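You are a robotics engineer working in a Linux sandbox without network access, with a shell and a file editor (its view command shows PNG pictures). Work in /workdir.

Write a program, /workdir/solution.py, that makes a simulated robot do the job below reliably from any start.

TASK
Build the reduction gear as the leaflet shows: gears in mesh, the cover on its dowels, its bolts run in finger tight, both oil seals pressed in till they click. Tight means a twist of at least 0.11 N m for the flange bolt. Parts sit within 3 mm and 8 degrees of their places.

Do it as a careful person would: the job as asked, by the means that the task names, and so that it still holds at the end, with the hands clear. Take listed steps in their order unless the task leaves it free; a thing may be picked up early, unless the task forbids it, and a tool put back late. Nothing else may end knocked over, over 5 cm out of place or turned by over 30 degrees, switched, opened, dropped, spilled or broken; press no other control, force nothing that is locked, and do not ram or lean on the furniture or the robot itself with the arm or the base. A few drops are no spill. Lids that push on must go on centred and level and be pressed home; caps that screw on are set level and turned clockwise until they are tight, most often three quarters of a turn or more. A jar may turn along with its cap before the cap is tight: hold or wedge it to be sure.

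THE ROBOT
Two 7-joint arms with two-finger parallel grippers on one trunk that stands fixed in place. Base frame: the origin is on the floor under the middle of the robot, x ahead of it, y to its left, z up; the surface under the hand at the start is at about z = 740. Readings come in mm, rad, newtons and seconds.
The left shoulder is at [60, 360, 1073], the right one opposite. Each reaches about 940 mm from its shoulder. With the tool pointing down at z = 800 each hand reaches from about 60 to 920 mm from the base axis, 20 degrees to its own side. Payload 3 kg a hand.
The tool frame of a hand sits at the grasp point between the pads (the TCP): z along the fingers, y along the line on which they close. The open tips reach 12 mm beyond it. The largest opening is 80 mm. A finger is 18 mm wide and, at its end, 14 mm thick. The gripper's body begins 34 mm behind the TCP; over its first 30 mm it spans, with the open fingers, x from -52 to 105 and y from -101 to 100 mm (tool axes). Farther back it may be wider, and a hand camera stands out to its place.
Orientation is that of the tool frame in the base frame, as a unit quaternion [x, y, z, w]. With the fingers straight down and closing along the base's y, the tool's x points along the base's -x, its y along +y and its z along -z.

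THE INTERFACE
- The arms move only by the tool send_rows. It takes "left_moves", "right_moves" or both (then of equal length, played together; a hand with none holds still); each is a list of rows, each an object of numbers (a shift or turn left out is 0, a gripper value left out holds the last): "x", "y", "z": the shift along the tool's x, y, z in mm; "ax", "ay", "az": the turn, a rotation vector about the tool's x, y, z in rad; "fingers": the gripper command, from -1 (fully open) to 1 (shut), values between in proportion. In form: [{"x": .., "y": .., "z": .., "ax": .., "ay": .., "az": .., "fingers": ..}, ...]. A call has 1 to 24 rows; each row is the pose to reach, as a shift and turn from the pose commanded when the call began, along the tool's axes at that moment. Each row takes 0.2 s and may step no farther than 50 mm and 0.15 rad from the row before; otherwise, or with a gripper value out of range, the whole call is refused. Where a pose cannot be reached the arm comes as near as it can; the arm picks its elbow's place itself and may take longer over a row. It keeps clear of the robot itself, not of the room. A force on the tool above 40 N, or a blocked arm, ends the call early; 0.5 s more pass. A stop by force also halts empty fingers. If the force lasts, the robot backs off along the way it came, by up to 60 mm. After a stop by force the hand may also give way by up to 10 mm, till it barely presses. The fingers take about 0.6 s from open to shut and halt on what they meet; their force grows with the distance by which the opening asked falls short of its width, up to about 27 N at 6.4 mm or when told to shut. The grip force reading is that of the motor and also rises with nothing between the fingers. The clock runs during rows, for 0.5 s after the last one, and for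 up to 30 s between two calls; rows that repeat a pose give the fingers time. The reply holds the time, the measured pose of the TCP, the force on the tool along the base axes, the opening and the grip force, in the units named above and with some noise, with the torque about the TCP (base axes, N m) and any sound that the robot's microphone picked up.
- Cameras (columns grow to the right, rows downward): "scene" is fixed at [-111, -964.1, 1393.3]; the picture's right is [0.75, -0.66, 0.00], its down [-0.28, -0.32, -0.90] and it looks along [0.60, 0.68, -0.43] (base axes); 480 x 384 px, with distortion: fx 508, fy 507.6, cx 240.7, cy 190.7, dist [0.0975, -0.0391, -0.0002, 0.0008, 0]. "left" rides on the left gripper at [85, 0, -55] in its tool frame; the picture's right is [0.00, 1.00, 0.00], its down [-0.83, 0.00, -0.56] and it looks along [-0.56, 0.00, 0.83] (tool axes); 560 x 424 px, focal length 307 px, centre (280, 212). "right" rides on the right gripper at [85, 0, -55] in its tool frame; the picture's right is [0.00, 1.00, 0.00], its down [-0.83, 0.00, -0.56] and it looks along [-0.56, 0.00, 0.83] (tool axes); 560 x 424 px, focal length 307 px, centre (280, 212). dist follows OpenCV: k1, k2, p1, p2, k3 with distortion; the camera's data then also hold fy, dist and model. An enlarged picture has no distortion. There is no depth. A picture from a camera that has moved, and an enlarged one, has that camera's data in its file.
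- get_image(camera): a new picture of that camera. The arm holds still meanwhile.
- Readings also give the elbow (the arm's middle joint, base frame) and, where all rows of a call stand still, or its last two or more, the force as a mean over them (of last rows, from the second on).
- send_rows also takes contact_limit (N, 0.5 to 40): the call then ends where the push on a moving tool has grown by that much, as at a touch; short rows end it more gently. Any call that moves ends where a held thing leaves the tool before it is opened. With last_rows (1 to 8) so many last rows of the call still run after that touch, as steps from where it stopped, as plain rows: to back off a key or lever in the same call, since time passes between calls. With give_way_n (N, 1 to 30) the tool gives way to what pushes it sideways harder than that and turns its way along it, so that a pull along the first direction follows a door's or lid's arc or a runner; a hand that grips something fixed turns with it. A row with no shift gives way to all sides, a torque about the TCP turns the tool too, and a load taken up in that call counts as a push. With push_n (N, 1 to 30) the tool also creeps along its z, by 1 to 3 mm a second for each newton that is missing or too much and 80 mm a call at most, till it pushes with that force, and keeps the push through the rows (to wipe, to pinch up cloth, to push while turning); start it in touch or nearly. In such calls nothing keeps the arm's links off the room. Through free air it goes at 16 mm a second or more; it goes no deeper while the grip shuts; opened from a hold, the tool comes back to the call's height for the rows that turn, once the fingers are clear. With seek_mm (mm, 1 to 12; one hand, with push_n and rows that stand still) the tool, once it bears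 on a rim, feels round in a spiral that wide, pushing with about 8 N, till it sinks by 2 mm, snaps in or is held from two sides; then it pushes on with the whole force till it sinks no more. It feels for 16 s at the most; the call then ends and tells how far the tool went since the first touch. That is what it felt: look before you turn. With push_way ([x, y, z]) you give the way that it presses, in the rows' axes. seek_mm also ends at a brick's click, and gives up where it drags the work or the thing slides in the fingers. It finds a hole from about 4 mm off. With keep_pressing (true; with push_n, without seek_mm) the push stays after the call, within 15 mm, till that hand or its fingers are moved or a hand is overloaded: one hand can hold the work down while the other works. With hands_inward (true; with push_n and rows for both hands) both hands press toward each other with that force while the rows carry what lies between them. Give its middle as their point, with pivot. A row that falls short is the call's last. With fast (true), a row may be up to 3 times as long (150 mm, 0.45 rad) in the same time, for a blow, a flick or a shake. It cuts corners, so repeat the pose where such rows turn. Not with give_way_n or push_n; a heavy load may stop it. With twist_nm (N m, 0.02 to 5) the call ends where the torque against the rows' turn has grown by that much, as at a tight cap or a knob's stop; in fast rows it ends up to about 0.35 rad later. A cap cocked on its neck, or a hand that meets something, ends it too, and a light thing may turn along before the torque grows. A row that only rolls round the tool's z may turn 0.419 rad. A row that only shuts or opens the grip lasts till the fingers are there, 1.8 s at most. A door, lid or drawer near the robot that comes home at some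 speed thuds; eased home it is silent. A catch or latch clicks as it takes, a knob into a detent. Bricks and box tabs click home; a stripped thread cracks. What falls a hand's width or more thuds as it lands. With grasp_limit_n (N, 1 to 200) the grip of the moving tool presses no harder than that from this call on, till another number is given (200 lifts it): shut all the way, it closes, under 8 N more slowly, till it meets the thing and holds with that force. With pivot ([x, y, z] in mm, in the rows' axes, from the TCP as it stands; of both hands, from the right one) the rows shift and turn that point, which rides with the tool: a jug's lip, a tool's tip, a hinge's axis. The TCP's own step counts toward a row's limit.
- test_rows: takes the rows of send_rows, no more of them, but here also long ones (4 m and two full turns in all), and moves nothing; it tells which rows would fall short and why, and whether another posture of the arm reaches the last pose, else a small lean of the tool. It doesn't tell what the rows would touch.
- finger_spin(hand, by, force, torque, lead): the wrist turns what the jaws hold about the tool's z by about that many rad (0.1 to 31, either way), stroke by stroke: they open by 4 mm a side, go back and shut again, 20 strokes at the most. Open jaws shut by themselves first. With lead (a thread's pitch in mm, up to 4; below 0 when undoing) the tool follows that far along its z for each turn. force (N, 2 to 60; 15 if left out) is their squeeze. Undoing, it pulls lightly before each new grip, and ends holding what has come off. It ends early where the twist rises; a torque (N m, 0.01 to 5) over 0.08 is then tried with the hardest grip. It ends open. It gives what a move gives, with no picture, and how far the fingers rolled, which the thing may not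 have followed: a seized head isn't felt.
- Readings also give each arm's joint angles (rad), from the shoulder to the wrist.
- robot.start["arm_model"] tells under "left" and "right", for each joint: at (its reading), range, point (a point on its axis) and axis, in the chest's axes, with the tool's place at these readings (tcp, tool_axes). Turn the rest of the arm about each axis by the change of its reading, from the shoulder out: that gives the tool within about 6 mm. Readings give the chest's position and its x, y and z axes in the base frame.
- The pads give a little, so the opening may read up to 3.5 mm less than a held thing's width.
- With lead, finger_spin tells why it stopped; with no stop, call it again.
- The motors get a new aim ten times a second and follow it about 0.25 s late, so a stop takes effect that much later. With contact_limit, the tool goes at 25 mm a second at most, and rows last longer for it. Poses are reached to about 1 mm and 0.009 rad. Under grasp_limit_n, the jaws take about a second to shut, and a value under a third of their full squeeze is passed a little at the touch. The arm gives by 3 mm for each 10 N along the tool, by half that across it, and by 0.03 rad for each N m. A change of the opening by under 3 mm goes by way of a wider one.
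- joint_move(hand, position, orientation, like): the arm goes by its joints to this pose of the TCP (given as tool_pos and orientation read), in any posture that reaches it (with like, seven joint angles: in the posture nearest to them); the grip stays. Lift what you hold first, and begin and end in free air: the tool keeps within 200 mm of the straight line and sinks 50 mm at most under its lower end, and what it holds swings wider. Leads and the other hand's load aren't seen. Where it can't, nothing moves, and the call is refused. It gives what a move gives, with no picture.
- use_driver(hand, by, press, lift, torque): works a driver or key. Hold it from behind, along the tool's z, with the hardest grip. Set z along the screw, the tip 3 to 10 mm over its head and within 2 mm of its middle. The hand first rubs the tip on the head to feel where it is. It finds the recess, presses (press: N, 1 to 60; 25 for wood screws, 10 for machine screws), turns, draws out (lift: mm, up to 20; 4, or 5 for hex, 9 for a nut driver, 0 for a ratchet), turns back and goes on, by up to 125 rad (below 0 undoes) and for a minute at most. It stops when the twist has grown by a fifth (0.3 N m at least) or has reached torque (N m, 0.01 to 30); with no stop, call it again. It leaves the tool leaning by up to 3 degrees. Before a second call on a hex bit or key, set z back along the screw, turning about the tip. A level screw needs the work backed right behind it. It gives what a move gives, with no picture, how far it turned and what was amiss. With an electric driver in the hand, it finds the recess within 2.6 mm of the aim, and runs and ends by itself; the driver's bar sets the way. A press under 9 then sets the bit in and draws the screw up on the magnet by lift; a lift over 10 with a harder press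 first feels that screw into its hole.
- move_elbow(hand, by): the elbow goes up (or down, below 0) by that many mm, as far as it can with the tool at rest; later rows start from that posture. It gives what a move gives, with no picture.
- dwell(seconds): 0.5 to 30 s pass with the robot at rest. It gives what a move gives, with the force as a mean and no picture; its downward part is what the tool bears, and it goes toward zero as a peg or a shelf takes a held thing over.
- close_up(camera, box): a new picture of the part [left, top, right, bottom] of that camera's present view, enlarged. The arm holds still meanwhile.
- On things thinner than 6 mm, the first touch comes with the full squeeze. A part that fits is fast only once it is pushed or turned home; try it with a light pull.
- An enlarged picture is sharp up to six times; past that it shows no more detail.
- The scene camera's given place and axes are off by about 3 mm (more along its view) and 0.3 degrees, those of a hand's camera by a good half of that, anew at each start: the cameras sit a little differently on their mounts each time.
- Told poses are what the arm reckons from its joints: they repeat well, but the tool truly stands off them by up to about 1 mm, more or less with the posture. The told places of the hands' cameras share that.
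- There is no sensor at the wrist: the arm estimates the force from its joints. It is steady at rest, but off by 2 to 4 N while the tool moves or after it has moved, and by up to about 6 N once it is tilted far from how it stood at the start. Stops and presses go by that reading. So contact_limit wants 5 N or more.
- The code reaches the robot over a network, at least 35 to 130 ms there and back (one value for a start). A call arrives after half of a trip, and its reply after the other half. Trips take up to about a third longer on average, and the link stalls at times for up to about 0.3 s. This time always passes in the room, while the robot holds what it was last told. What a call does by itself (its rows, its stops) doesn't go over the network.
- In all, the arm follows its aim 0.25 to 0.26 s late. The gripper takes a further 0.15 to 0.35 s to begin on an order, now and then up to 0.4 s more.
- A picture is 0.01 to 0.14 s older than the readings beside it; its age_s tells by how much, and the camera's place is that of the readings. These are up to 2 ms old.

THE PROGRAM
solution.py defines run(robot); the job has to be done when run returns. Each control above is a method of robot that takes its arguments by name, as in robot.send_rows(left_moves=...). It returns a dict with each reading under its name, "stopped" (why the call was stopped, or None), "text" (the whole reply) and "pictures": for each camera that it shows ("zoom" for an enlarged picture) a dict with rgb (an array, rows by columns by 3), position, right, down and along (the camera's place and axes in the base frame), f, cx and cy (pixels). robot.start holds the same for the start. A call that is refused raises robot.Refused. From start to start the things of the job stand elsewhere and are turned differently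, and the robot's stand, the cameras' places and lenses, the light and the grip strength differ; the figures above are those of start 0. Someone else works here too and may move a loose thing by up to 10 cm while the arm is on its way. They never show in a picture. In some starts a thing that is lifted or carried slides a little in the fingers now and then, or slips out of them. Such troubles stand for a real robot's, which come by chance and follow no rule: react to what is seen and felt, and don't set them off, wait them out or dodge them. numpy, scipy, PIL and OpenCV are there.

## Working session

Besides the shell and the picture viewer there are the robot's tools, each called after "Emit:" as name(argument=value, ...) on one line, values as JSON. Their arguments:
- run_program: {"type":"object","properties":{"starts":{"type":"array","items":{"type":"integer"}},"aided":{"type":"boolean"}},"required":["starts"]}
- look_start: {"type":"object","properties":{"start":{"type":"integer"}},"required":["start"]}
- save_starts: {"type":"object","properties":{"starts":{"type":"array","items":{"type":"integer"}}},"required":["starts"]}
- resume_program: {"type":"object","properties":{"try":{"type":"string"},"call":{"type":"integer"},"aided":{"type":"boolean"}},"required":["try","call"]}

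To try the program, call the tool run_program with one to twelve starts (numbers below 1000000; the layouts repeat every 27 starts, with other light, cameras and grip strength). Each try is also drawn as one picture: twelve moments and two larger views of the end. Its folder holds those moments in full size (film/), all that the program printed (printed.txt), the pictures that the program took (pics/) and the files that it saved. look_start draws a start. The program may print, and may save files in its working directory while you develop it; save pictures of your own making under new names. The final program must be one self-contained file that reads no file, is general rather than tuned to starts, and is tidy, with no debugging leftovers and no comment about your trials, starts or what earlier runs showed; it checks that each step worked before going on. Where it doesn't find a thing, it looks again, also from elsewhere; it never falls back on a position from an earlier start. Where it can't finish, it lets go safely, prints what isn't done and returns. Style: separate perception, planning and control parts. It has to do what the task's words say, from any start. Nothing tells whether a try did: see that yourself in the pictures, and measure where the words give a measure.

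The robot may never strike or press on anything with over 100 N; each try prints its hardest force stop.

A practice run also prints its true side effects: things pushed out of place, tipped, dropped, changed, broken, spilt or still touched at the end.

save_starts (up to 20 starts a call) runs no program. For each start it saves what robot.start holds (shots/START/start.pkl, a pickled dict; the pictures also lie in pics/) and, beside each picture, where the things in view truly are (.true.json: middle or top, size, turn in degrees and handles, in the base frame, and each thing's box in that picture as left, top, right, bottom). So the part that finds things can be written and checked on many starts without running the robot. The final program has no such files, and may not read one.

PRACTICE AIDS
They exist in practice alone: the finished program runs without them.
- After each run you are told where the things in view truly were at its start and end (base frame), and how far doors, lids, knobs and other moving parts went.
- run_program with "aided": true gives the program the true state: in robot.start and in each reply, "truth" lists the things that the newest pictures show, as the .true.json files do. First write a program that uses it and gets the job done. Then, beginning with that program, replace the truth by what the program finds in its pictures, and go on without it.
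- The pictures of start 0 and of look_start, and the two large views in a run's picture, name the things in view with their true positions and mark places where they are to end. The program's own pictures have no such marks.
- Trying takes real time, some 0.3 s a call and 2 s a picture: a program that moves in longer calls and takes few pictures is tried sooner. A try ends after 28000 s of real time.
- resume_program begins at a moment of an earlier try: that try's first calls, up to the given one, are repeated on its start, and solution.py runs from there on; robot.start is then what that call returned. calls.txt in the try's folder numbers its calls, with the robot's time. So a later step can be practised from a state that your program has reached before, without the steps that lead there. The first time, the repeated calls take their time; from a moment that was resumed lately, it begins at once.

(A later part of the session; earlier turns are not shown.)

```bash
cd /workdir; ls; ls src dev runs; wc -l src/*; cat src/a_head.py src/b_shapes.py src/c_parts.py
```

```text
dev
pics
runs
shots
solution.py
src
start0
dev:
a.png
b.png
base.py
base2.py
build.sh
cal.pkl
geo.py
go.sh
hook.py
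last.sh
lib.py
m0.png
m1.png
m2.png
m_base.py
m_cal.py
m_leaf.py
m_mount.py
m_rack.py
m_side.py
m_side2.py
m_side3.py
m_starts.py
mont.py
montage.py
t_cal.py
t_dims.py
t_fit.py
t_plan.py
t_survey.py
x_run.py
x_survey.py

runs:
002_start1
003_start0
004_start0
005_start0
006_start0
007_start0
008_start0
008_start1
008_start2
009_start0
010_start0
010_start3
010_start4
010_start5
010_start6
010_start7
011_start0
012_start0

src:
a_head.py
b_shapes.py
c_parts.py
d_vision.py
e_survey.py
f_plan.py
g_control.py
h_job.py
  108 src/a_head.py
  191 src/b_shapes.py
   70 src/c_parts.py
  287 src/d_vision.py
  164 src/e_survey.py
  203 src/f_plan.py
   93 src/g_control.py
  223 src/h_job.py
 1339 total
"""Builds the two-stage reduction gear of the leaflet with two arms.

The file has five parts: geometry, the shapes of the parts, perception, planning, control,
and the job that uses them. Lengths are in mm, angles in degrees unless a name says rad.
A pose is a 4x4 matrix; a part's own frame sits in the middle of its foot, with z up its axis.
"""
from dataclasses import dataclass, field
from functools import cached_property, lru_cache
from itertools import product

import cv2
import numpy as np
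from scipy.optimize import least_squares
from scipy.spatial.transform import Rotation

# ======================================================================================
# Geometry
# ======================================================================================

UP = np.array([0.0, 0.0, 1.0])


def pose(position=(0, 0, 0), rotation=None):
    result = np.eye(4)
    result[:3, 3] = position
    if rotation is not None:
        result[:3, :3] = rotation
    return result


def turn(vector_rad):
    return Rotation.from_rotvec(vector_rad).as_matrix()


def turn_of(rotation):
    return Rotation.from_matrix(rotation).as_rotvec()


def about_z(angle):
    return turn(UP * np.radians(angle))


def upright(position, yaw=0.0):
    return pose(position, about_z(yaw))


def inverse(frame):
    return pose(-frame[:3, :3].T @ frame[:3, 3], frame[:3, :3].T)


def apply(frame, points):
    return np.asarray(points, float) @ frame[:3, :3].T + frame[:3, 3]


def shifted(frame, by):
    return pose(frame[:3, 3] + by, frame[:3, :3])


def turned(frame, rotation, pivot):
    """The frame after a rotation, given in the outer axes, about the point pivot."""
    return pose(pivot + rotation @ (frame[:3, 3] - pivot), rotation @ frame[:3, :3])


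def unit(vectors):
    vectors = np.asarray(vectors, float)
    return vectors / np.maximum(np.linalg.norm(vectors, axis=-1, keepdims=True), 1e-12)


def wrap(angle, period=360.0):
    return (angle + period / 2) % period - period / 2


def heading(vector):
    return float(np.degrees(np.arctan2(vector[1], vector[0])))


def yaw_of(frame):
    return heading(frame[:3, 0])


def tilt_of(frame):
    return float(np.degrees(np.arccos(np.clip(frame[2, 2], -1, 1))))


def level(angle):
    return np.array([np.cos(np.radians(angle)), np.sin(np.radians(angle)), 0.0])


def swing(start, end):
    """The shortest rotation that takes the direction start to the direction end."""
    axis = np.cross(unit(start), unit(end))
    return turn(unit(axis) * np.arctan2(np.linalg.norm(axis), unit(start) @ unit(end)))


def apart(a, b):
    """The level distance of two points."""
    return float(np.hypot(a[0] - b[0], a[1] - b[1]))


def corners_of(low, high):
    return np.array([(x, y, z) for x in (low[0], high[0]) for y in (low[1], high[1]) for z in (low[2], high[2])])


def span(reach, step):
    count = int(round(reach / step))
    return np.arange(-count, count + 1) * step


# ======================================================================================
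# Shapes
# ======================================================================================

EDGE_STEP = 1.0
SKIN = 0.2


@dataclass
class Block:
    """An upright box with rounded corners and no bottom: the room that a thing takes up."""
    half: tuple
    radius: float
    top: float
    at: tuple = (0.0, 0.0)

    @property
    def bounds(self):
        return (*np.subtract(self.at, self.half), 0), (*np.add(self.at, self.half), self.top)

    def outside(self, xy):
        """The level distance from its outline, below 0 within it."""
        excess = np.abs(xy - self.at) - self.half + self.radius
        return np.linalg.norm(np.maximum(excess, 0), axis=-1) + np.minimum(excess.max(axis=-1), 0) - self.radius

    def distance(self, points):
        side, above = self.outside(points[..., :2]), points[..., 2] - self.top
        return np.hypot(np.maximum(side, 0), np.maximum(above, 0)) + np.minimum(np.maximum(side, above), 0)


def disc(radius, top, at=(0.0, 0.0)):
    return Block((radius, radius), radius, top, tuple(at))


class Region:
    """A flat region with holes that answers which points lie well inside it."""

    CELL = 0.1

    def __init__(self, outline, holes=()):
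        self.low = np.min(outline, axis=0) - 1.0
        size = np.ceil((np.max(outline, axis=0) + 1.0 - self.low) / self.CELL).astype(int)
        mask = np.zeros(size[::-1], np.uint8)
        for polygon, value in [(outline, 1)] + [(hole, 0) for hole in holes]:
            cv2.fillPoly(mask, [np.round((polygon - self.low) / self.CELL).astype(np.int32)], value)
        self.mask = cv2.distanceTransform(mask, cv2.DIST_L2, 3) * self.CELL > SKIN + self.CELL

    def holds(self, u, v):
        column = np.clip((u - self.low[0]) / self.CELL + 0.5, 0, self.mask.shape[1] - 1)
        row = np.clip((v - self.low[1]) / self.CELL + 0.5, 0, self.mask.shape[0] - 1)
        return self.mask[row.astype(int), column.astype(int)]


def line_edge(start, end, step=EDGE_STEP):
    start, end = np.asarray(start, float), np.asarray(end, float)
    count = max(1, int(round(np.linalg.norm(end - start) / step)))
    shares = (np.arange(count)[:, None] + 0.5) / count
    return np.hstack([start + shares * (end - start), np.tile(unit(end - start), (count, 1))])


def ring_edge(at, radius, height):
    count = max(24, int(2 * np.pi * radius / EDGE_STEP))
    angle = (np.arange(count) + 0.5) * 2 * np.pi / count
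    cos, sin = np.cos(angle), np.sin(angle)
    return np.stack([at[0] + radius * cos, at[1] + radius * sin, np.full(count, height),
                     -sin, cos, np.zeros(count)], axis=1)


class Lathe:
    """A turned solid. Its profile lists (radius, height) up the outside and down the bore;
    a corner with a third entry of 0 shows no edge."""

    def __init__(self, profile, at=(0.0, 0.0)):
        self.at = np.array(at, float)
        self.profile = np.array([corner[:2] for corner in profile], float)
        self.marked = [len(corner) == 2 and corner[0] > 0 for corner in profile]
        section = self.profile.copy()
        section[section[:, 0] == 0, 0] = -1.0
        self.region = Region(section)
        radius, heights = self.profile[:, 0].max(), self.profile[:, 1]
        self.bounds = np.array([[*(self.at - radius), heights.min()],
                                [*(self.at + radius), heights.max()]])
        steps = {z for r, z in self.profile if r > self.profile[heights > z, 0].max(initial=-1) + 1.6}
        self.blocks = [disc(self.profile[heights >= z - 2, 0].max(), z, at) for z in sorted(steps)]

    def holds(self, points):
        radius = np.hypot(points[..., 0] - self.at[0], points[..., 1] - self.at[1])
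        return self.region.holds(radius, points[..., 2])

    def edges(self, eye):
        found = [ring_edge(self.at, *corner)
                 for corner, marked in zip(self.profile, self.marked) if marked]
        toward = eye[:2] - self.at
        for (r0, z0), (r1, z1) in zip(self.profile[:-1], self.profile[1:]):
            if r0 == r1 and z1 - z0 > 2 and 0 < r0 < 0.8 * np.linalg.norm(toward):
                spread = np.degrees(np.arccos(r0 / np.linalg.norm(toward)))
                for side in (-spread, spread):
                    x, y = self.at + r0 * level(heading(toward) + side)[:2]
                    found.append(line_edge((x, y, z0), (x, y, z1)))
        return found


class Prism:
    """An upright solid with a polygon for its outline, and perhaps one for a bore."""

    def __init__(self, outline, low, high, bore=None, rims=None, posts=True):
        polygons = [outline] + ([] if bore is None else [bore])
        self.region = Region(outline, polygons[1:])
        self.bounds = np.array([[*outline.min(axis=0), low], [*outline.max(axis=0), high]])
        half = np.ptp(outline, axis=0) / 2
        round_one = disc(np.linalg.norm(outline, axis=1).max(), high)
        self.blocks = [round_one if half[1] < 1.3 * half[0] else Block(half, half[0], high, self.bounds[0, :2] + half)]
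        self.lines = []
        for polygon in polygons:
            for a, b in zip(polygon, np.roll(polygon, -1, axis=0)):
                self.lines += [line_edge((*a, z), (*b, z))
                               for z in ((low, high) if rims is None else rims)]
                if posts:
                    self.lines.append(line_edge((*a, low), (*a, high), EDGE_STEP / 2))

    def holds(self, points):
        low, high = self.bounds[:, 2]
        return ((points[..., 2] > low + SKIN) & (points[..., 2] < high - SKIN)
                & self.region.holds(points[..., 0], points[..., 1]))

    def edges(self, eye):
        return self.lines


class Shape:
    """A part made of solids. period is the turn about its axis after which it looks the same
    (0 for a round part)."""

    def __init__(self, name, solids, period=0.0):
        self.name, self.solids, self.period = name, solids, period
        bounds = np.array([solid.bounds for solid in solids])
        self.low, self.high = bounds[:, 0].min(axis=0), bounds[:, 1].max(axis=0)
        self.height = self.high[2]
        self.radius = np.abs(bounds[:, :, :2]).max()
        self.blocks = [block for solid in solids for block in solid.blocks]

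    def hides(self, points, eye):
        """Which of the points it hides from the eye; all is in its own frame."""
        rays = unit(eye - points)
        safe = np.where(np.abs(rays) < 1e-9, 1e-9, rays)
        hidden = np.zeros(len(points), bool)
        for solid in self.solids:
            walls = (solid.bounds[:, None, :] - points) / safe
            enter = np.maximum(walls.min(axis=0).max(axis=1), 0.0)
            leave = walls.max(axis=0).min(axis=1)
            crossing = np.flatnonzero((leave > enter) & ~hidden)
            if len(crossing):
                length = (leave - enter)[crossing, None]
                shares = np.linspace(0, 1, int(np.clip(length.max() / 0.3, 8, 80))) ** 1.5
                along = enter[crossing, None] + length * shares
                samples = points[crossing, None] + along[..., None] * rays[crossing, None]
                hidden[crossing] = solid.holds(samples).any(axis=1)
        return hidden

    def edges(self, eye):
        """Points and directions of the edges that show from the eye."""
        edges = np.vstack([edge for solid in self.solids for edge in solid.edges(eye)])
        edges = edges[~self.hides(edges[:, :3], eye)]
        return edges[:, :3], edges[:, 3:]


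@dataclass(eq=False)
class Furniture:
    """Something that only stands about; a rack has slots, each with the shape that it holds."""
    name: str
    blocks: list
    slots: tuple = ()


def hexagon(across_flats, first_corner=30.0):
    radius = across_flats / np.sqrt(3)
    return np.array([radius * level(first_corner + 60 * k)[:2] for k in range(6)])


def cogs(count, flank):
    """The outline of a gear with a tooth on the x axis; flank lists (radius, half thickness)."""
    tooth = [(r, -w) for r, w in flank] + [(r, w) for r, w in flank[::-1]]
    return np.array([r * level(360 * k / count + np.degrees(w / r))[:2]
                     for k in range(count) for r, w in tooth])


def hull_of_discs(discs):
    points = np.vstack([ring_edge(at, radius, 0)[::3, :2] for at, radius in discs])
    return cv2.convexHull(points.astype(np.float32))[:, 0].astype(float)


TABLE = 740.0
BASE_HEIGHT = 24.0
POCKET_DEPTH = 5.0

# Places on the housing's base, seen from its middle pocket, with z = 0 on its face.
AXES = {"input": (0.0, 38.3), "middle": (0.0, 0.0), "output": (0.0, -38.3)}
DOWEL_HOLES = {"left": (0.0, 71.5), "near": (-44.0, -20.0)}
BOLT_HOLES = {"right": (0.0, -82.3), "near": (-37.5, 30.0), "far": (37.5, 30.0)}
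GEAR_TEETH, PINION_TEETH = 26, 12

GEAR_OUTLINE = cogs(GEAR_TEETH, [(23.5, 1.75), (26.0, 1.3), (27.8, 0.5)])
PINION_OUTLINE = cogs(PINION_TEETH, [(9.5, 1.3), (12.0, 1.3), (13.8, 0.45)])

BASE = Shape("base", [Lathe([(r + 0.5, -3, 0), (r + 1.5, -1, 0), (r + 0.5, 0, 0), (r, 0), (r, -3, 0)], at)
                      for places, r in ((AXES, 16.1), (DOWEL_HOLES, 4.05), (BOLT_HOLES, 4.05))
                      for at in places.values()], 360)
BEARING = Shape("bearing", [Lathe([
    (15.3, 0, 0), (16, 0.8), (16, 9.25), (15.3, 10), (13.15, 9.25), (8.85, 9.25), (6.85, 10),
    (6.15, 9.25), (6.15, 0.8), (6.85, 0, 0)])])
GEAR = Shape("gear", [
    Prism(GEAR_OUTLINE, 0, 12, rims=[12], posts=False),
    Prism(hull_of_discs([((0, 0), 10.7)]), 12, 15, hexagon(14.4), rims=[15], posts=False)], 180)
SLEEVE = Shape("sleeve", [Lathe([
    (8.9, 0.5), (8.9, 14.5), (8.5, 15), (6.65, 15), (6.25, 14.5), (6.25, 0.5)])])
SEAL = Shape("seal", [Lathe([
    (12.2, 0, 0), (13, 0.8), (13, 9.2), (12.2, 10), (7.45, 10), (6.6, 9.2), (6.6, 0.8)])])
DOWEL = Shape("dowel", [Lathe([(0, 0), (3, 0, 0), (4, 1.5), (4, 26.5), (3, 28), (0, 28)])])
BOLT = Shape("bolt", [
    Lathe([(0, 0), (3, 0, 0), (3.7, 1), (3.7, 58, 0), (8.6, 58, 0), (8.6, 59.2), (8.55, 60.2), (0, 60.2)]),
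    Prism(hexagon(13), 60.2, 70, rims=[70])], 60)
JOURNAL = [(0, 0), (4.5, 0, 0), (6, 2), (6, 10, 0)]
OUTPUT_SHAFT = Shape("output shaft", [
    Lathe(JOURNAL + [(10, 10), (10, 12.5), (6, 12.5, 0), (6, 25.5), (6, 85.8), (4.45, 87.8), (0, 87.8)]),
    Prism(hexagon(14), 12.5, 22.5, rims=[12.5])], 60)
SHORT_PINION = Shape("short pinion shaft", [
    Lathe(JOURNAL + [(8, 10, 0), (8, 24.5, 0), (9.4, 24.5, 0), (9.4, 27.5), (6, 27.5, 0), (6, 41.2),
                     (6, 50.8), (4.45, 52.8), (0, 52.8)]),
    Prism(PINION_OUTLINE, 12.5, 24.5, posts=False),
    Prism(hexagon(14, 15), 27.5, 38, rims=[27.5])], 60)
LONG_PINION = Shape("long pinion shaft", [
    Lathe(JOURNAL + [(8.1, 10), (8.1, 42.5), (6, 42.5), (6, 85.8), (4.45, 87.8), (0, 87.8)]),
    Prism(PINION_OUTLINE, 27.5, 39.5, posts=False)], 30)
COVER = Shape("cover", [
    Prism(hull_of_discs([(AXES["input"], 24.5), (AXES["middle"], 35), (AXES["output"], 35)]),
          0, 52, rims=[52], posts=False),
    Lathe([(0, 52), (13, 52, 0), (13, 71.9), (0, 71.9)]),
    *[Lathe([(17.4, 52, 0), (17.4, 60.45), (13.28, 60.45), (13.28, 56.5, 0), (7.2, 56.5), (7.2, 52, 0)], AXES[axis])
      for axis in ("input", "output")],
    *[Lathe([(9.35, 0, 0), (9.35, 52), (4.55, 52), (4.55, 0, 0)], at) for at in BOLT_HOLES.values()],
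    *[Lathe([(9.4, 0, 0), (9.4, 13.4), (4.35, 13.4), (4.35, 0, 0)], at) for at in DOWEL_HOLES.values()]], 360)

FIXTURE = Furniture("fixture", [Block((84.5, 117.5), 5, 10.5)])
MOUNT = Furniture("base and its clamps", [
    Block((50, 60), 35, 0), Block((22, 90), 22, 0, (0, -5)),
    Block((15, 10), 3, 9, (-62, 2)), Block((15, 10), 3, 9, (60, -21))])
SHAFT_RACK = Furniture("shaft rack", [Block((25.5, 95.5), 4, 14)],
                       ((LONG_PINION, 62), (OUTPUT_SHAFT, 0), (SHORT_PINION, -62)))
BOLT_RACK = Furniture("bolt rack", [Block((22, 70), 4, 34)], ((BOLT, 48), (BOLT, 0), (BOLT, -48)))
DOWEL_RACK = Furniture("dowel rack", [Block((20, 40), 4, 12.5)], ((DOWEL, 22), (DOWEL, -22)))
RACKS = (BOLT_RACK, DOWEL_RACK, SHAFT_RACK)
RACK_FLOOR = 4.0
LEAFLET = Furniture("leaflet", [Block((100, 215), 0, top, (100 + 0.55 * (top - 20), 0)) for top in range(20, 290, 20)])


def finger_boxes(gap, margin=0.0):
    """The two fingers as boxes (low corner, high corner) in the tool's frame."""
    boxes = [np.sort([(-half_x, side * (gap / 2 + inner), back), (half_x, side * (gap / 2 + outer), front)], axis=0)
             for half_x, inner, outer, back, front in ((9, 0, 14.5, -6, 12), (10.5, 6, 20.5, -16, -6), (11.5, 7, 26.5, -34, -16))
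             for side in (-1, 1)]
    return [box + np.array([[-margin], [margin]]) for box in boxes]
```

```bash
cd /workdir; cat src/d_vision.py src/e_survey.py
```

```text
# ======================================================================================
# Perception: pictures and edge fitting
# ======================================================================================

_SIN, _COS = np.sin(np.radians(34.0)), np.cos(np.radians(34.0))
CAMERA_MOUNT = pose((85, 0, -55), np.array([[0, -_COS, -_SIN], [1, 0, 0], [0, -_SIN, _COS]]))
PICTURE_SIZE = np.array([560.0, 424.0])
PICTURE_FOCAL = 307.4
EDGE_CONTRAST = 2.0
DIRECTIONS = 8


def sample(image, pixels):
    pixels = np.asarray(pixels, np.float32)
    flat = pixels.reshape(-1, pixels.shape[-2], 2)
    values = cv2.remap(image, flat, None, cv2.INTER_LINEAR, borderValue=0)
    return values.reshape(pixels.shape[:-1] + image.shape[2:])


def ramp(values, low, high):
    return np.clip((values - low) / (high - low), 0, 1)


def saturate(squared_slope, contrast=EDGE_CONTRAST):
    return squared_slope / (squared_slope + contrast ** 2)


class View:
    """One picture of a hand camera, with the poses of the camera and the tool."""

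    def __init__(self, picture, correction=np.eye(4), gap=80.0):
        axes = np.array([picture["right"], picture["down"], picture["along"]], float).T
        self.told = pose(picture["position"], Rotation.from_matrix(axes).as_matrix())
        self.tool = self.told @ inverse(CAMERA_MOUNT)
        self.camera = self.told @ correction
        self.gap = gap
        self.rgb = np.asarray(picture["rgb"])
        self.focal = float(picture["f"])
        self.centre = np.array([picture["cx"], picture["cy"]]) - 0.5
        self.size = np.array(self.rgb.shape[1::-1])
        self._slopes, self._maps = {}, {}

    @property
    def eye(self):
        return self.camera[:3, 3]

    def project(self, points):
        local = (points - self.eye) @ self.camera[:3, :3]
        return self.centre + self.focal * local[..., :2] / np.maximum(local[..., 2:], 1.0)

    def on_plane(self, pixels, height):
        flat = (np.asarray(pixels, float) - self.centre) / self.focal
        rays = np.concatenate([flat, np.ones_like(flat[..., :1])], axis=-1) @ self.camera[:3, :3].T
        return self.eye + rays * (height - self.eye[2]) / rays[..., 2:]

    def scale(self, point):
        """Pixels per mm at the point."""
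        return self.focal / max((point - self.eye) @ self.camera[:3, 2], 1.0)

    def contains(self, pixels, border=4):
        return np.all((pixels > border) & (pixels < self.size - 1 - border), axis=-1)

    @cached_property
    def tones(self):
        """How surely each pixel has each tone. Hues count from the table's, which shade leaves alone."""
        red, green, blue = np.moveaxis(np.log(cv2.GaussianBlur(self.rgb.astype(np.float32), (0, 0), 0.7) + 5), -1, 0)
        warmth, tint = red - blue, green - (red + blue) / 2
        bare = warmth < np.percentile(warmth, 10) + 0.08
        warmth, tint = warmth - np.median(warmth[bare]), tint - np.median(tint[bare])
        thing, warm = ramp(warmth, 0.05, 0.11), ramp(warmth, 0.5, 0.58)
        return {"table": 1 - thing, "thing": thing, "grey": thing * (1 - ramp(warmth, 0.34, 0.42)),
                "cream": ramp(warmth, 0.29, 0.35) * (1 - warm), "copper": warm * ramp(tint, -0.1, -0.06),
                "brass": ramp(warmth, 0.4, 0.52) * ramp(tint, 0.01, 0.05), "red": warm * ramp(-tint, 0.04, 0.08)}

    @cached_property
    def free_pixels(self):
        """A mask of the pixels that the open fingers leave free."""
        mask = np.ones(self.rgb.shape[:2], np.float32)
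        for low, high in finger_boxes(self.gap, 1.5):
            corners = self.project(apply(self.tool, corners_of(low, high)))
            cv2.fillConvexPoly(mask, cv2.convexHull(np.round(corners).astype(np.int32)), 0)
        return mask

    def covers(self, point, radius):
        """Whether a thing of that radius at the point would show whole."""
        return bool(sample(self.free_pixels, self.project(point + ring_edge((0, 0), radius, 0)[::5, :3])).min() > 0.99)

    def normals(self, points, directions):
        along = unit(self.project(points + 0.1 * directions) - self.project(points))
        return np.stack([along[..., 1], -along[..., 0]], axis=-1)

    def slopes(self, blur=1.1):
        """The structure tensor (xx, xy, yy) of the picture, with its dark tones lifted."""
        if blur not in self._slopes:
            tones = (255 * (self.rgb / 255.0) ** 0.7).astype(np.float32)
            smooth = cv2.GaussianBlur(tones, (0, 0), blur)
            dx, dy = (cv2.Sobel(smooth, cv2.CV_32F, *order, scale=0.125) for order in ((1, 0), (0, 1)))
            self._slopes[blur] = np.stack([(a * b).mean(axis=2) for a, b in ((dx, dx), (dx, dy), (dy, dy))], axis=-1)
        return self._slopes[blur]

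    def edge_maps(self, slack):
        """For each direction of an edge's normal, how surely one lies within slack pixels."""
        if slack not in self._maps:
            xx, xy, yy = np.moveaxis(self.slopes(), -1, 0)
            maps = []
            for angle in np.arange(DIRECTIONS) * np.pi / DIRECTIONS:
                cos, sin = np.float32(np.cos(angle)), np.float32(np.sin(angle))
                across = np.maximum(xx * cos * cos + 2 * xy * cos * sin + yy * sin * sin, 0)
                sureness = saturate(across) * (across / (xx + yy + 1e-6)) ** 4
                if slack:
                    disc = cv2.getStructuringElement(cv2.MORPH_ELLIPSE, (2 * slack + 1,) * 2)
                    sureness = cv2.GaussianBlur(cv2.dilate(sureness, disc), (0, 0), 0.5 * slack + 0.3)
                maps.append(np.pad(sureness[1:-1, 1:-1], 1))
            self._maps[slack] = np.array(maps)
        return self._maps[slack]

    def nearest_edges(self, pixels, normals, reach):
        """For each pixel, how far along its normal the likeliest edge lies, and how sure it is."""
        offsets = span(reach + 0.5, 0.5)
        tensor = sample(self.slopes(), pixels[:, None] + offsets[:, None] * normals[:, None])
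        xx, xy, yy = np.moveaxis(tensor, -1, 0)
        nx, ny = normals[:, :1], normals[:, 1:]
        across = np.maximum(xx * nx * nx + 2 * xy * nx * ny + yy * ny * ny, 0)
        sureness = (saturate(across) * (across / (xx + yy + 1e-6)) ** 3)[:, 1:-1]
        slope = np.sqrt(across)
        sureness *= (slope[:, 1:-1] >= slope[:, :-2]) & (slope[:, 1:-1] > slope[:, 2:])
        merit = sureness * slope[:, 1:-1] ** 0.3 * np.exp(-(offsets[1:-1] / reach) ** 2)
        rows, best = np.arange(len(pixels)), merit.argmax(axis=1)
        weights = slope[rows[:, None], np.clip(best[:, None] + np.arange(-1, 4), 0, len(offsets) - 1)]
        weights = weights - weights.min(axis=1, keepdims=True) + 1e-9
        fine = (weights @ np.arange(-2, 3)) / weights.sum(axis=1)
        return offsets[best + 1] + 0.5 * fine, sureness[rows, best]


def finger_shadow(view, points):
    """Which of the points the fingers hide from the camera."""
    to_tool = inverse(view.tool)
    local, eye = apply(to_tool, points), apply(to_tool, view.eye)
    rays = np.where(np.abs(eye - local) < 1e-9, 1e-9, eye - local)
    hidden = np.zeros(len(points), bool)
    for box in finger_boxes(view.gap, 0.5):
        walls = (box[:, None, :] - local) / rays
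        enter, leave = walls.min(axis=0).max(axis=1), walls.max(axis=0).min(axis=1)
        hidden |= leave > np.maximum(enter, 0)
    return hidden


def visible_edges(view, shape, frame, others=()):
    """The edges of the shape at that pose which show in the view, in the shape's frame."""
    points, directions = shape.edges(apply(inverse(frame), view.eye))
    outer = apply(frame, points)
    sight = unit(outer - view.eye)
    shown = view.contains(view.project(outer)) & ~finger_shadow(view, outer)
    shown &= np.abs(np.sum(sight * (directions @ frame[:3, :3].T), axis=1)) < 0.98
    for other, place in others:
        to_other = inverse(place)
        shown[shown] = ~other.hides(apply(to_other, outer[shown]), apply(to_other, view.eye))
    return points[shown], directions[shown]


def edge_scores(view, points, directions, frames, slack):
    """For each of the poses, the mean sureness that the edges lie where it puts them."""
    pick = np.unique(np.linspace(0, len(points) - 1, 250).astype(int))
    points, directions, maps = points[pick], directions[pick], view.edge_maps(slack)
    scores = []
    for chunk in np.array_split(frames, len(frames) // 1000 + 1):
        rotations = chunk[:, :3, :3].transpose(0, 2, 1)
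        outer = points @ rotations + chunk[:, None, :3, 3]
        pixels = np.clip(view.project(outer) + 0.5, 0, view.size - 1).astype(int)
        normals = view.normals(outer, directions @ rotations)
        bins = np.round(np.arctan2(normals[..., 1], normals[..., 0]) * DIRECTIONS / np.pi)
        scores.append(maps[bins.astype(int) % DIRECTIONS, pixels[..., 1], pixels[..., 0]].mean(axis=1))
    return np.concatenate(scores)


@dataclass
class Fit:
    """A pose of a shape, and the share of its edges that the pictures bear out."""
    frame: np.ndarray
    score: float


@dataclass
class Belief:
    """What is known of a pose beforehand: the spread of the shift of the point pivot (mm) and
    of the turn about it (degrees), along the columns of axes."""
    frame: np.ndarray
    shift: tuple
    twist: tuple
    pivot: np.ndarray = field(default_factory=lambda: np.zeros(3))
    axes: np.ndarray = field(default_factory=lambda: np.eye(3))


def refine(views, shape, frame, belief, others=(), reaches=(6, 4, 3, 2, 2, 2)):
    """Moves the pose till the shape's edges lie on those of the pictures."""
    spread = np.concatenate([belief.shift, np.radians(belief.twist)])
    whiten = np.kron(np.eye(2), belief.axes.T) / spread[:, None]
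    edges, score = [], 0.0
    for index, reach in enumerate(reaches):
        if index in (0, 3):
            edges = [visible_edges(view, shape, frame, others) for view in views]
        pivot = apply(frame, belief.pivot)
        drift = np.concatenate([pivot - apply(belief.frame, belief.pivot),
                                turn_of(frame[:3, :3] @ belief.frame[:3, :3].T)])
        normal, pull = whiten.T @ whiten, -whiten.T @ whiten @ drift
        support = []
        for view, (points, directions) in zip(views, edges):
            if len(points) < 12:
                continue
            outer = apply(frame, points)
            pixels = view.project(outer)
            normals = view.normals(outer, directions @ frame[:3, :3].T)
            offsets, sureness = view.nearest_edges(pixels, normals, reach)
            lever = np.stack([np.sum((view.project(outer + 0.01 * axis) - pixels) * normals, axis=1)
                              for axis in np.eye(3)], axis=1) / 0.01
            rows = np.hstack([lever, np.cross(outer - pivot, lever)])
            weights = sureness / (1 + (offsets / (0.5 * reach)) ** 2) * min(1.0, 100 / len(points))
            normal += rows.T @ (rows * weights[:, None])
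            pull += rows.T @ (offsets * weights)
            support.append(sureness * np.exp(-(offsets / 2.0) ** 2))
        if not support:
            return Fit(frame, 0.0)
        step = np.linalg.solve(normal, pull)
        frame = shifted(turned(frame, turn(step[3:]), pivot), step[:3])
        score = float(np.concatenate(support).mean())
    return Fit(frame, score)


def best_fit(views, shape, frames, step, belief, others=(), tries=3):
    """Scores the poses, which lie about step mm apart, and refines the best few of them."""
    frames = np.asarray(frames)
    scores = np.zeros(len(frames))
    for view in views:
        points, directions = visible_edges(view, shape, belief.frame, others)
        if len(points) >= 12:
            slack = int(0.4 * step * view.scale(apply(belief.frame, belief.pivot)))
            scores += edge_scores(view, points, directions, frames, slack)
    marks = np.array([[0, 0, 0, 1], [0, 0, shape.height, 1], [shape.radius * bool(shape.period), 0, 0, 1]]).T
    places = (frames @ marks)[:, :3]
    fits = []
    while len(fits) < tries and scores.max() > 0:
        best = scores.argmax()
        fits.append(refine(views, shape, frames[best], belief, others))
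        scores[np.linalg.norm(places - places[best], axis=1).max(axis=1) < 2.5 * step] = 0
    return max(fits, key=lambda fit: fit.score, default=Fit(belief.frame, 0.0))


def level_poses(frame, reach, step, yaws=(0.0,)):
    """Poses round the given one, shifted on a level grid and turned about its axis."""
    shifts = np.array([(x, y, 0) for x in span(reach, step) for y in span(reach, step)
                       if np.hypot(x, y) <= reach + step / 2])
    frames = np.repeat([frame @ upright((0, 0, 0), yaw) for yaw in yaws], len(shifts), axis=0)
    frames[:, :3, 3] += np.tile(shifts, (len(yaws), 1))
    return frames




def box_points(shape, frame, margin=0.0):
    """Points round the shape at that pose, to frame a picture of it."""
    low, high = shape.low - margin, shape.high + margin
    if shape.period < 360:
        return apply(frame, np.vstack([ring_edge((0, 0), high[0], z)[::4, :3] for z in (low[2], high[2])]))
    return apply(frame, corners_of(low, high))


def calibrate(views, base):
    """Finds how the camera truly sits on its mount from views of the base, whose pose is known
    roughly. Returns the camera's correction and the base's pose, or None."""
    belief = Belief(base, (9, 9, 5), (1, 1, 4))
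    fits = [best_fit([view], BASE, level_poses(base, 9, 1, span(3, 1)), 1, belief) for view in views]
    seen = [(view.told, inverse(view.camera) @ fit.frame) for view, fit in zip(views, fits) if fit.score > 0.5]
    if len(seen) < 3:
        return None

    def unpack(x):
        return pose(x[:3], turn(np.radians(x[3:6]))), base @ upright(x[6:9], x[9])

    def misfit(x):
        correction, place = unpack(x)
        errors = [x[:6] / (2, 2, 2, 0.3, 0.3, 0.3), [(place[2, 3] - TABLE - BASE_HEIGHT) / 0.6]]
        for told, relative in seen:
            error = inverse(place) @ told @ correction @ relative
            errors += [error[:3, 3] / (0.2, 0.2, 0.3), turn_of(error[:3, :3]) / (0.005, 0.005, 0.0007)]
        return np.concatenate(errors)

    return unpack(least_squares(misfit, np.zeros(10)).x)


# ======================================================================================
# Perception: finding things on the table
# ======================================================================================

PLAN_LOW, PLAN_HIGH = np.array([460.0, -660.0]), np.array([1100.0, 660.0])


class Plan:
    """The views laid onto a level plane, as one map for each tone. Where any view shows the
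    table, nothing else can be."""

    UNSEEN = 0.4

    def __init__(self, views, height, cell, names):
        rim = np.vstack([view.on_plane(view.size * [(0, 0), (0, 1), (1, 0), (1, 1)], height)[:, :2] for view in views])
        xs, ys = (np.arange(low, high, cell) for low, high in zip(np.maximum(rim.min(axis=0), PLAN_LOW),
                                                                   np.minimum(rim.max(axis=0), PLAN_HIGH)))
        self.points = np.stack(np.meshgrid(xs, ys, [height], indexing="ij"), axis=-1)[:, :, 0]
        self.maps = {name: np.full(self.points.shape[:2], -1, np.float32) for name in ("table", *names)}
        for view in views:
            pixels = view.project(self.points)
            seen = sample(view.free_pixels, pixels) > 0.99
            for name, values in self.maps.items():
                np.maximum(values, sample(view.tones[name], pixels), out=values, where=seen)
        bare = self.maps["table"]
        self.maps = {name: np.where(bare < 0, self.UNSEEN, bare if name == "table" else np.minimum(values, 1 - bare))
                     for name, values in self.maps.items()}


@dataclass
class Pattern:
    """How a thing looks from above, in the plane at that height over the table. Each mark is a
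    tone with a test of the thing's own (x, y) that tells where the tone must be."""
    height: float
    marks: list
    reach: float
    yaws: tuple = (0.0,)
    cell: float = 1.0

    def matches(self, views):
        """Poses on the table with their scores, the best first."""
        plan = Plan(views, TABLE + self.height, self.cell, [tone for tone, _ in self.marks])
        steps = span(self.reach, self.cell)
        grid = np.stack(np.meshgrid(steps, steps, indexing="ij"), axis=-1)
        scores = np.ones((len(self.yaws), *plan.points.shape[:2]), np.float32)
        for score, yaw in zip(scores, self.yaws):
            for tone, covers in self.marks:
                kernel = covers(grid @ about_z(yaw)[:2, :2]).astype(np.float32)
                score *= cv2.filter2D(plan.maps[tone], -1, kernel / kernel.sum(), borderType=cv2.BORDER_REPLICATE)
        best = cv2.GaussianBlur(scores.max(axis=0), (0, 0), 1.0)
        peaks = np.argwhere((best > 0.3) & (best == cv2.dilate(best, np.ones((15, 15)))))
        found = [Fit(upright((*plan.points[i, j, :2], TABLE), self.yaws[scores[:, i, j].argmax()]), float(best[i, j]))
                 for i, j in peaks]
        return sorted(found, key=lambda fit: -fit.score)


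def band(block, inner, outer):
    return lambda xy: (block.outside(xy) >= inner) & (block.outside(xy) <= outer)


def strip(x_range, y_range):
    return lambda xy: ((xy[..., 0] > x_range[0]) & (xy[..., 0] < x_range[1])
                       & (np.abs(xy[..., 1]) >= y_range[0]) & (np.abs(xy[..., 1]) < y_range[1]))


def ring_pattern(height, tone, radii, ground, ground_radii):
    centre = disc(0, 0)
    return Pattern(height, [(tone, band(centre, *radii)), (ground, band(centre, *ground_radii))], ground_radii[1])


def slab_pattern(block, tone):
    x, y = block.half
    marks = [(tone, band(block, -9, -1)), ("table", band(block, 2, 8)), ("table", strip((-x, x), (y + 2, y + 9)))]
    return Pattern(block.top, marks, np.hypot(x, y) + 9, tuple(span(90, 3)[1:]), 2.5)


PATTERNS = {
    BEARING: ring_pattern(6, "grey", (8, 15.5), "table", (20, 24)),
    GEAR: ring_pattern(8, "grey", (13, 26), "table", (32, 37)),
    SEAL: ring_pattern(7, "red", (7.5, 12.5), "table", (17, 21)),
    SLEEVE: ring_pattern(12, "brass", (6.5, 8.5), "table", (16, 21)),
    COVER: ring_pattern(73, "brass", (0, 4.5), "grey", (8, 12)),
    FIXTURE: slab_pattern(FIXTURE.blocks[0], "copper"),
    **{rack: slab_pattern(rack.blocks[0], "cream") for rack in RACKS},
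    LEAFLET: Pattern(0, [("thing", strip((2, 30), (0, 205))), ("table", strip((-12, -3), (0, 205))),
                         ("table", strip((-10, 6), (216, 236)))], 240, tuple(span(45, 3)), 3.0)}


def spot(views, shape, least=0.7):
    """Where small things of that shape show in any one of the views, the surest first."""
    matches = sorted((fit for view in views for fit in PATTERNS[shape].matches([view])), key=lambda fit: -fit.score)
    found = []
    for fit in matches:
        if fit.score > least and all(apart(fit.frame[:3, 3], other.frame[:3, 3]) > 1.6 * shape.radius for other in found):
            found.append(fit)
    return found


def find_base(views):
    """The pose of the housing's base, roughly, or None."""
    for plate in PATTERNS[FIXTURE].matches(views)[:1]:
        view = min(views, key=lambda view: apart(view.eye, plate.frame[:3, 3]))
        guesses = [plate.frame @ upright((0, 0, BASE_HEIGHT), yaw) for yaw in (0, 180)]
        fits = [best_fit([view], BASE, level_poses(guess, 14, 2, span(4, 2)), 2, Belief(guess, (9, 9, 1), (0.2, 0.2, 5)))
                for guess in guesses]
        best = max(fits, key=lambda fit: fit.score)
        if best.score > 0.5:
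            return upright((*best.frame[:2, 3], TABLE + BASE_HEIGHT), yaw_of(best.frame))
    return None


def find_racks(views):
    """The poses of the racks that show, by kind; the y axis of each points to the robot's left."""
    found = {}
    for rack in RACKS:
        for fit in PATTERNS[rack].matches(views):
            taken = [other.blocks[0].outside(apply(inverse(frame), fit.frame[:3, 3])[:2]) < 10 for other, frame in found.items()]
            if fit.score > 0.5 and not any(taken):
                found[rack] = fit.frame
                break
    return found


def find_leaflet(views, base):
    behind = [fit for fit in PATTERNS[LEAFLET].matches(views) if fit.frame[0, 3] > base[0, 3] + 70]
    return behind[0].frame if behind else None


def find_cover(views):
    """The cover's pose, from its brass plug and its bosses, or None."""
    for plug in spot(views, COVER)[:2]:
        view = min(views, key=lambda view: apart(view.eye, plug.frame[:3, 3]))
        belief = Belief(plug.frame, (5, 5, 1), (0.3, 0.3, 1000), pivot=UP * COVER.height)
        fit = best_fit([view], COVER, level_poses(plug.frame, 4, 2, np.arange(0, 360, 3)), 2, belief, tries=4)
        if fit.score > 0.4:
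            return fit.frame
    return None


def fit_standing(views, shape, frame, reach, wobble=0.3, others=()):
    """Fits a part that stands near the pose; wobble is how far it may be tilted."""
    yaws = span(4, 1) if shape.period == 360 else np.arange(0, max(shape.period, 1), 2.0)
    belief = Belief(frame, (reach, reach, 0.4), (wobble, wobble, 1000 if shape.period else 0.01), pivot=UP * shape.height)
    if reach > 3:
        coarse = best_fit(views, shape, level_poses(frame, reach, 1, yaws[::2]), 1, belief, others, tries=4)
        frame, reach = upright(apply(coarse.frame, belief.pivot) - belief.pivot, yaw_of(coarse.frame)), 0.5
        if not shape.period or shape.period == 360:
            return coarse
    return best_fit(views, shape, level_poses(frame, reach, 0.5, yaws), 0.5, belief, others)


def fit_held(view, shape, held, grip_height):
    """Fits a part between the fingers, where it may have slid down or swung about the pads.
    held and the result are in the tool's frame."""
    frame, closing = view.tool @ held, view.tool[:3, 1]
    pivot = apply(frame, UP * grip_height)
    guesses = [shifted(turned(frame @ upright((0, 0, 0), yaw), turn(closing * np.radians(tilt)), pivot), drop * UP)
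               for drop in np.arange(-8, 2.1, 1) for tilt in span(9, 1.5) for yaw in (span(6, 2) if shape.period else [0])]
    axes = np.array([np.cross(closing, UP), closing, UP]).T
    belief = Belief(frame, (0.5, 0.4, 3), (1, 4, 5 if shape.period else 0.01), UP * grip_height, axes)
    fit = best_fit([view], shape, guesses, 1, belief)
    return Fit(inverse(view.tool) @ fit.frame, fit.score)
```

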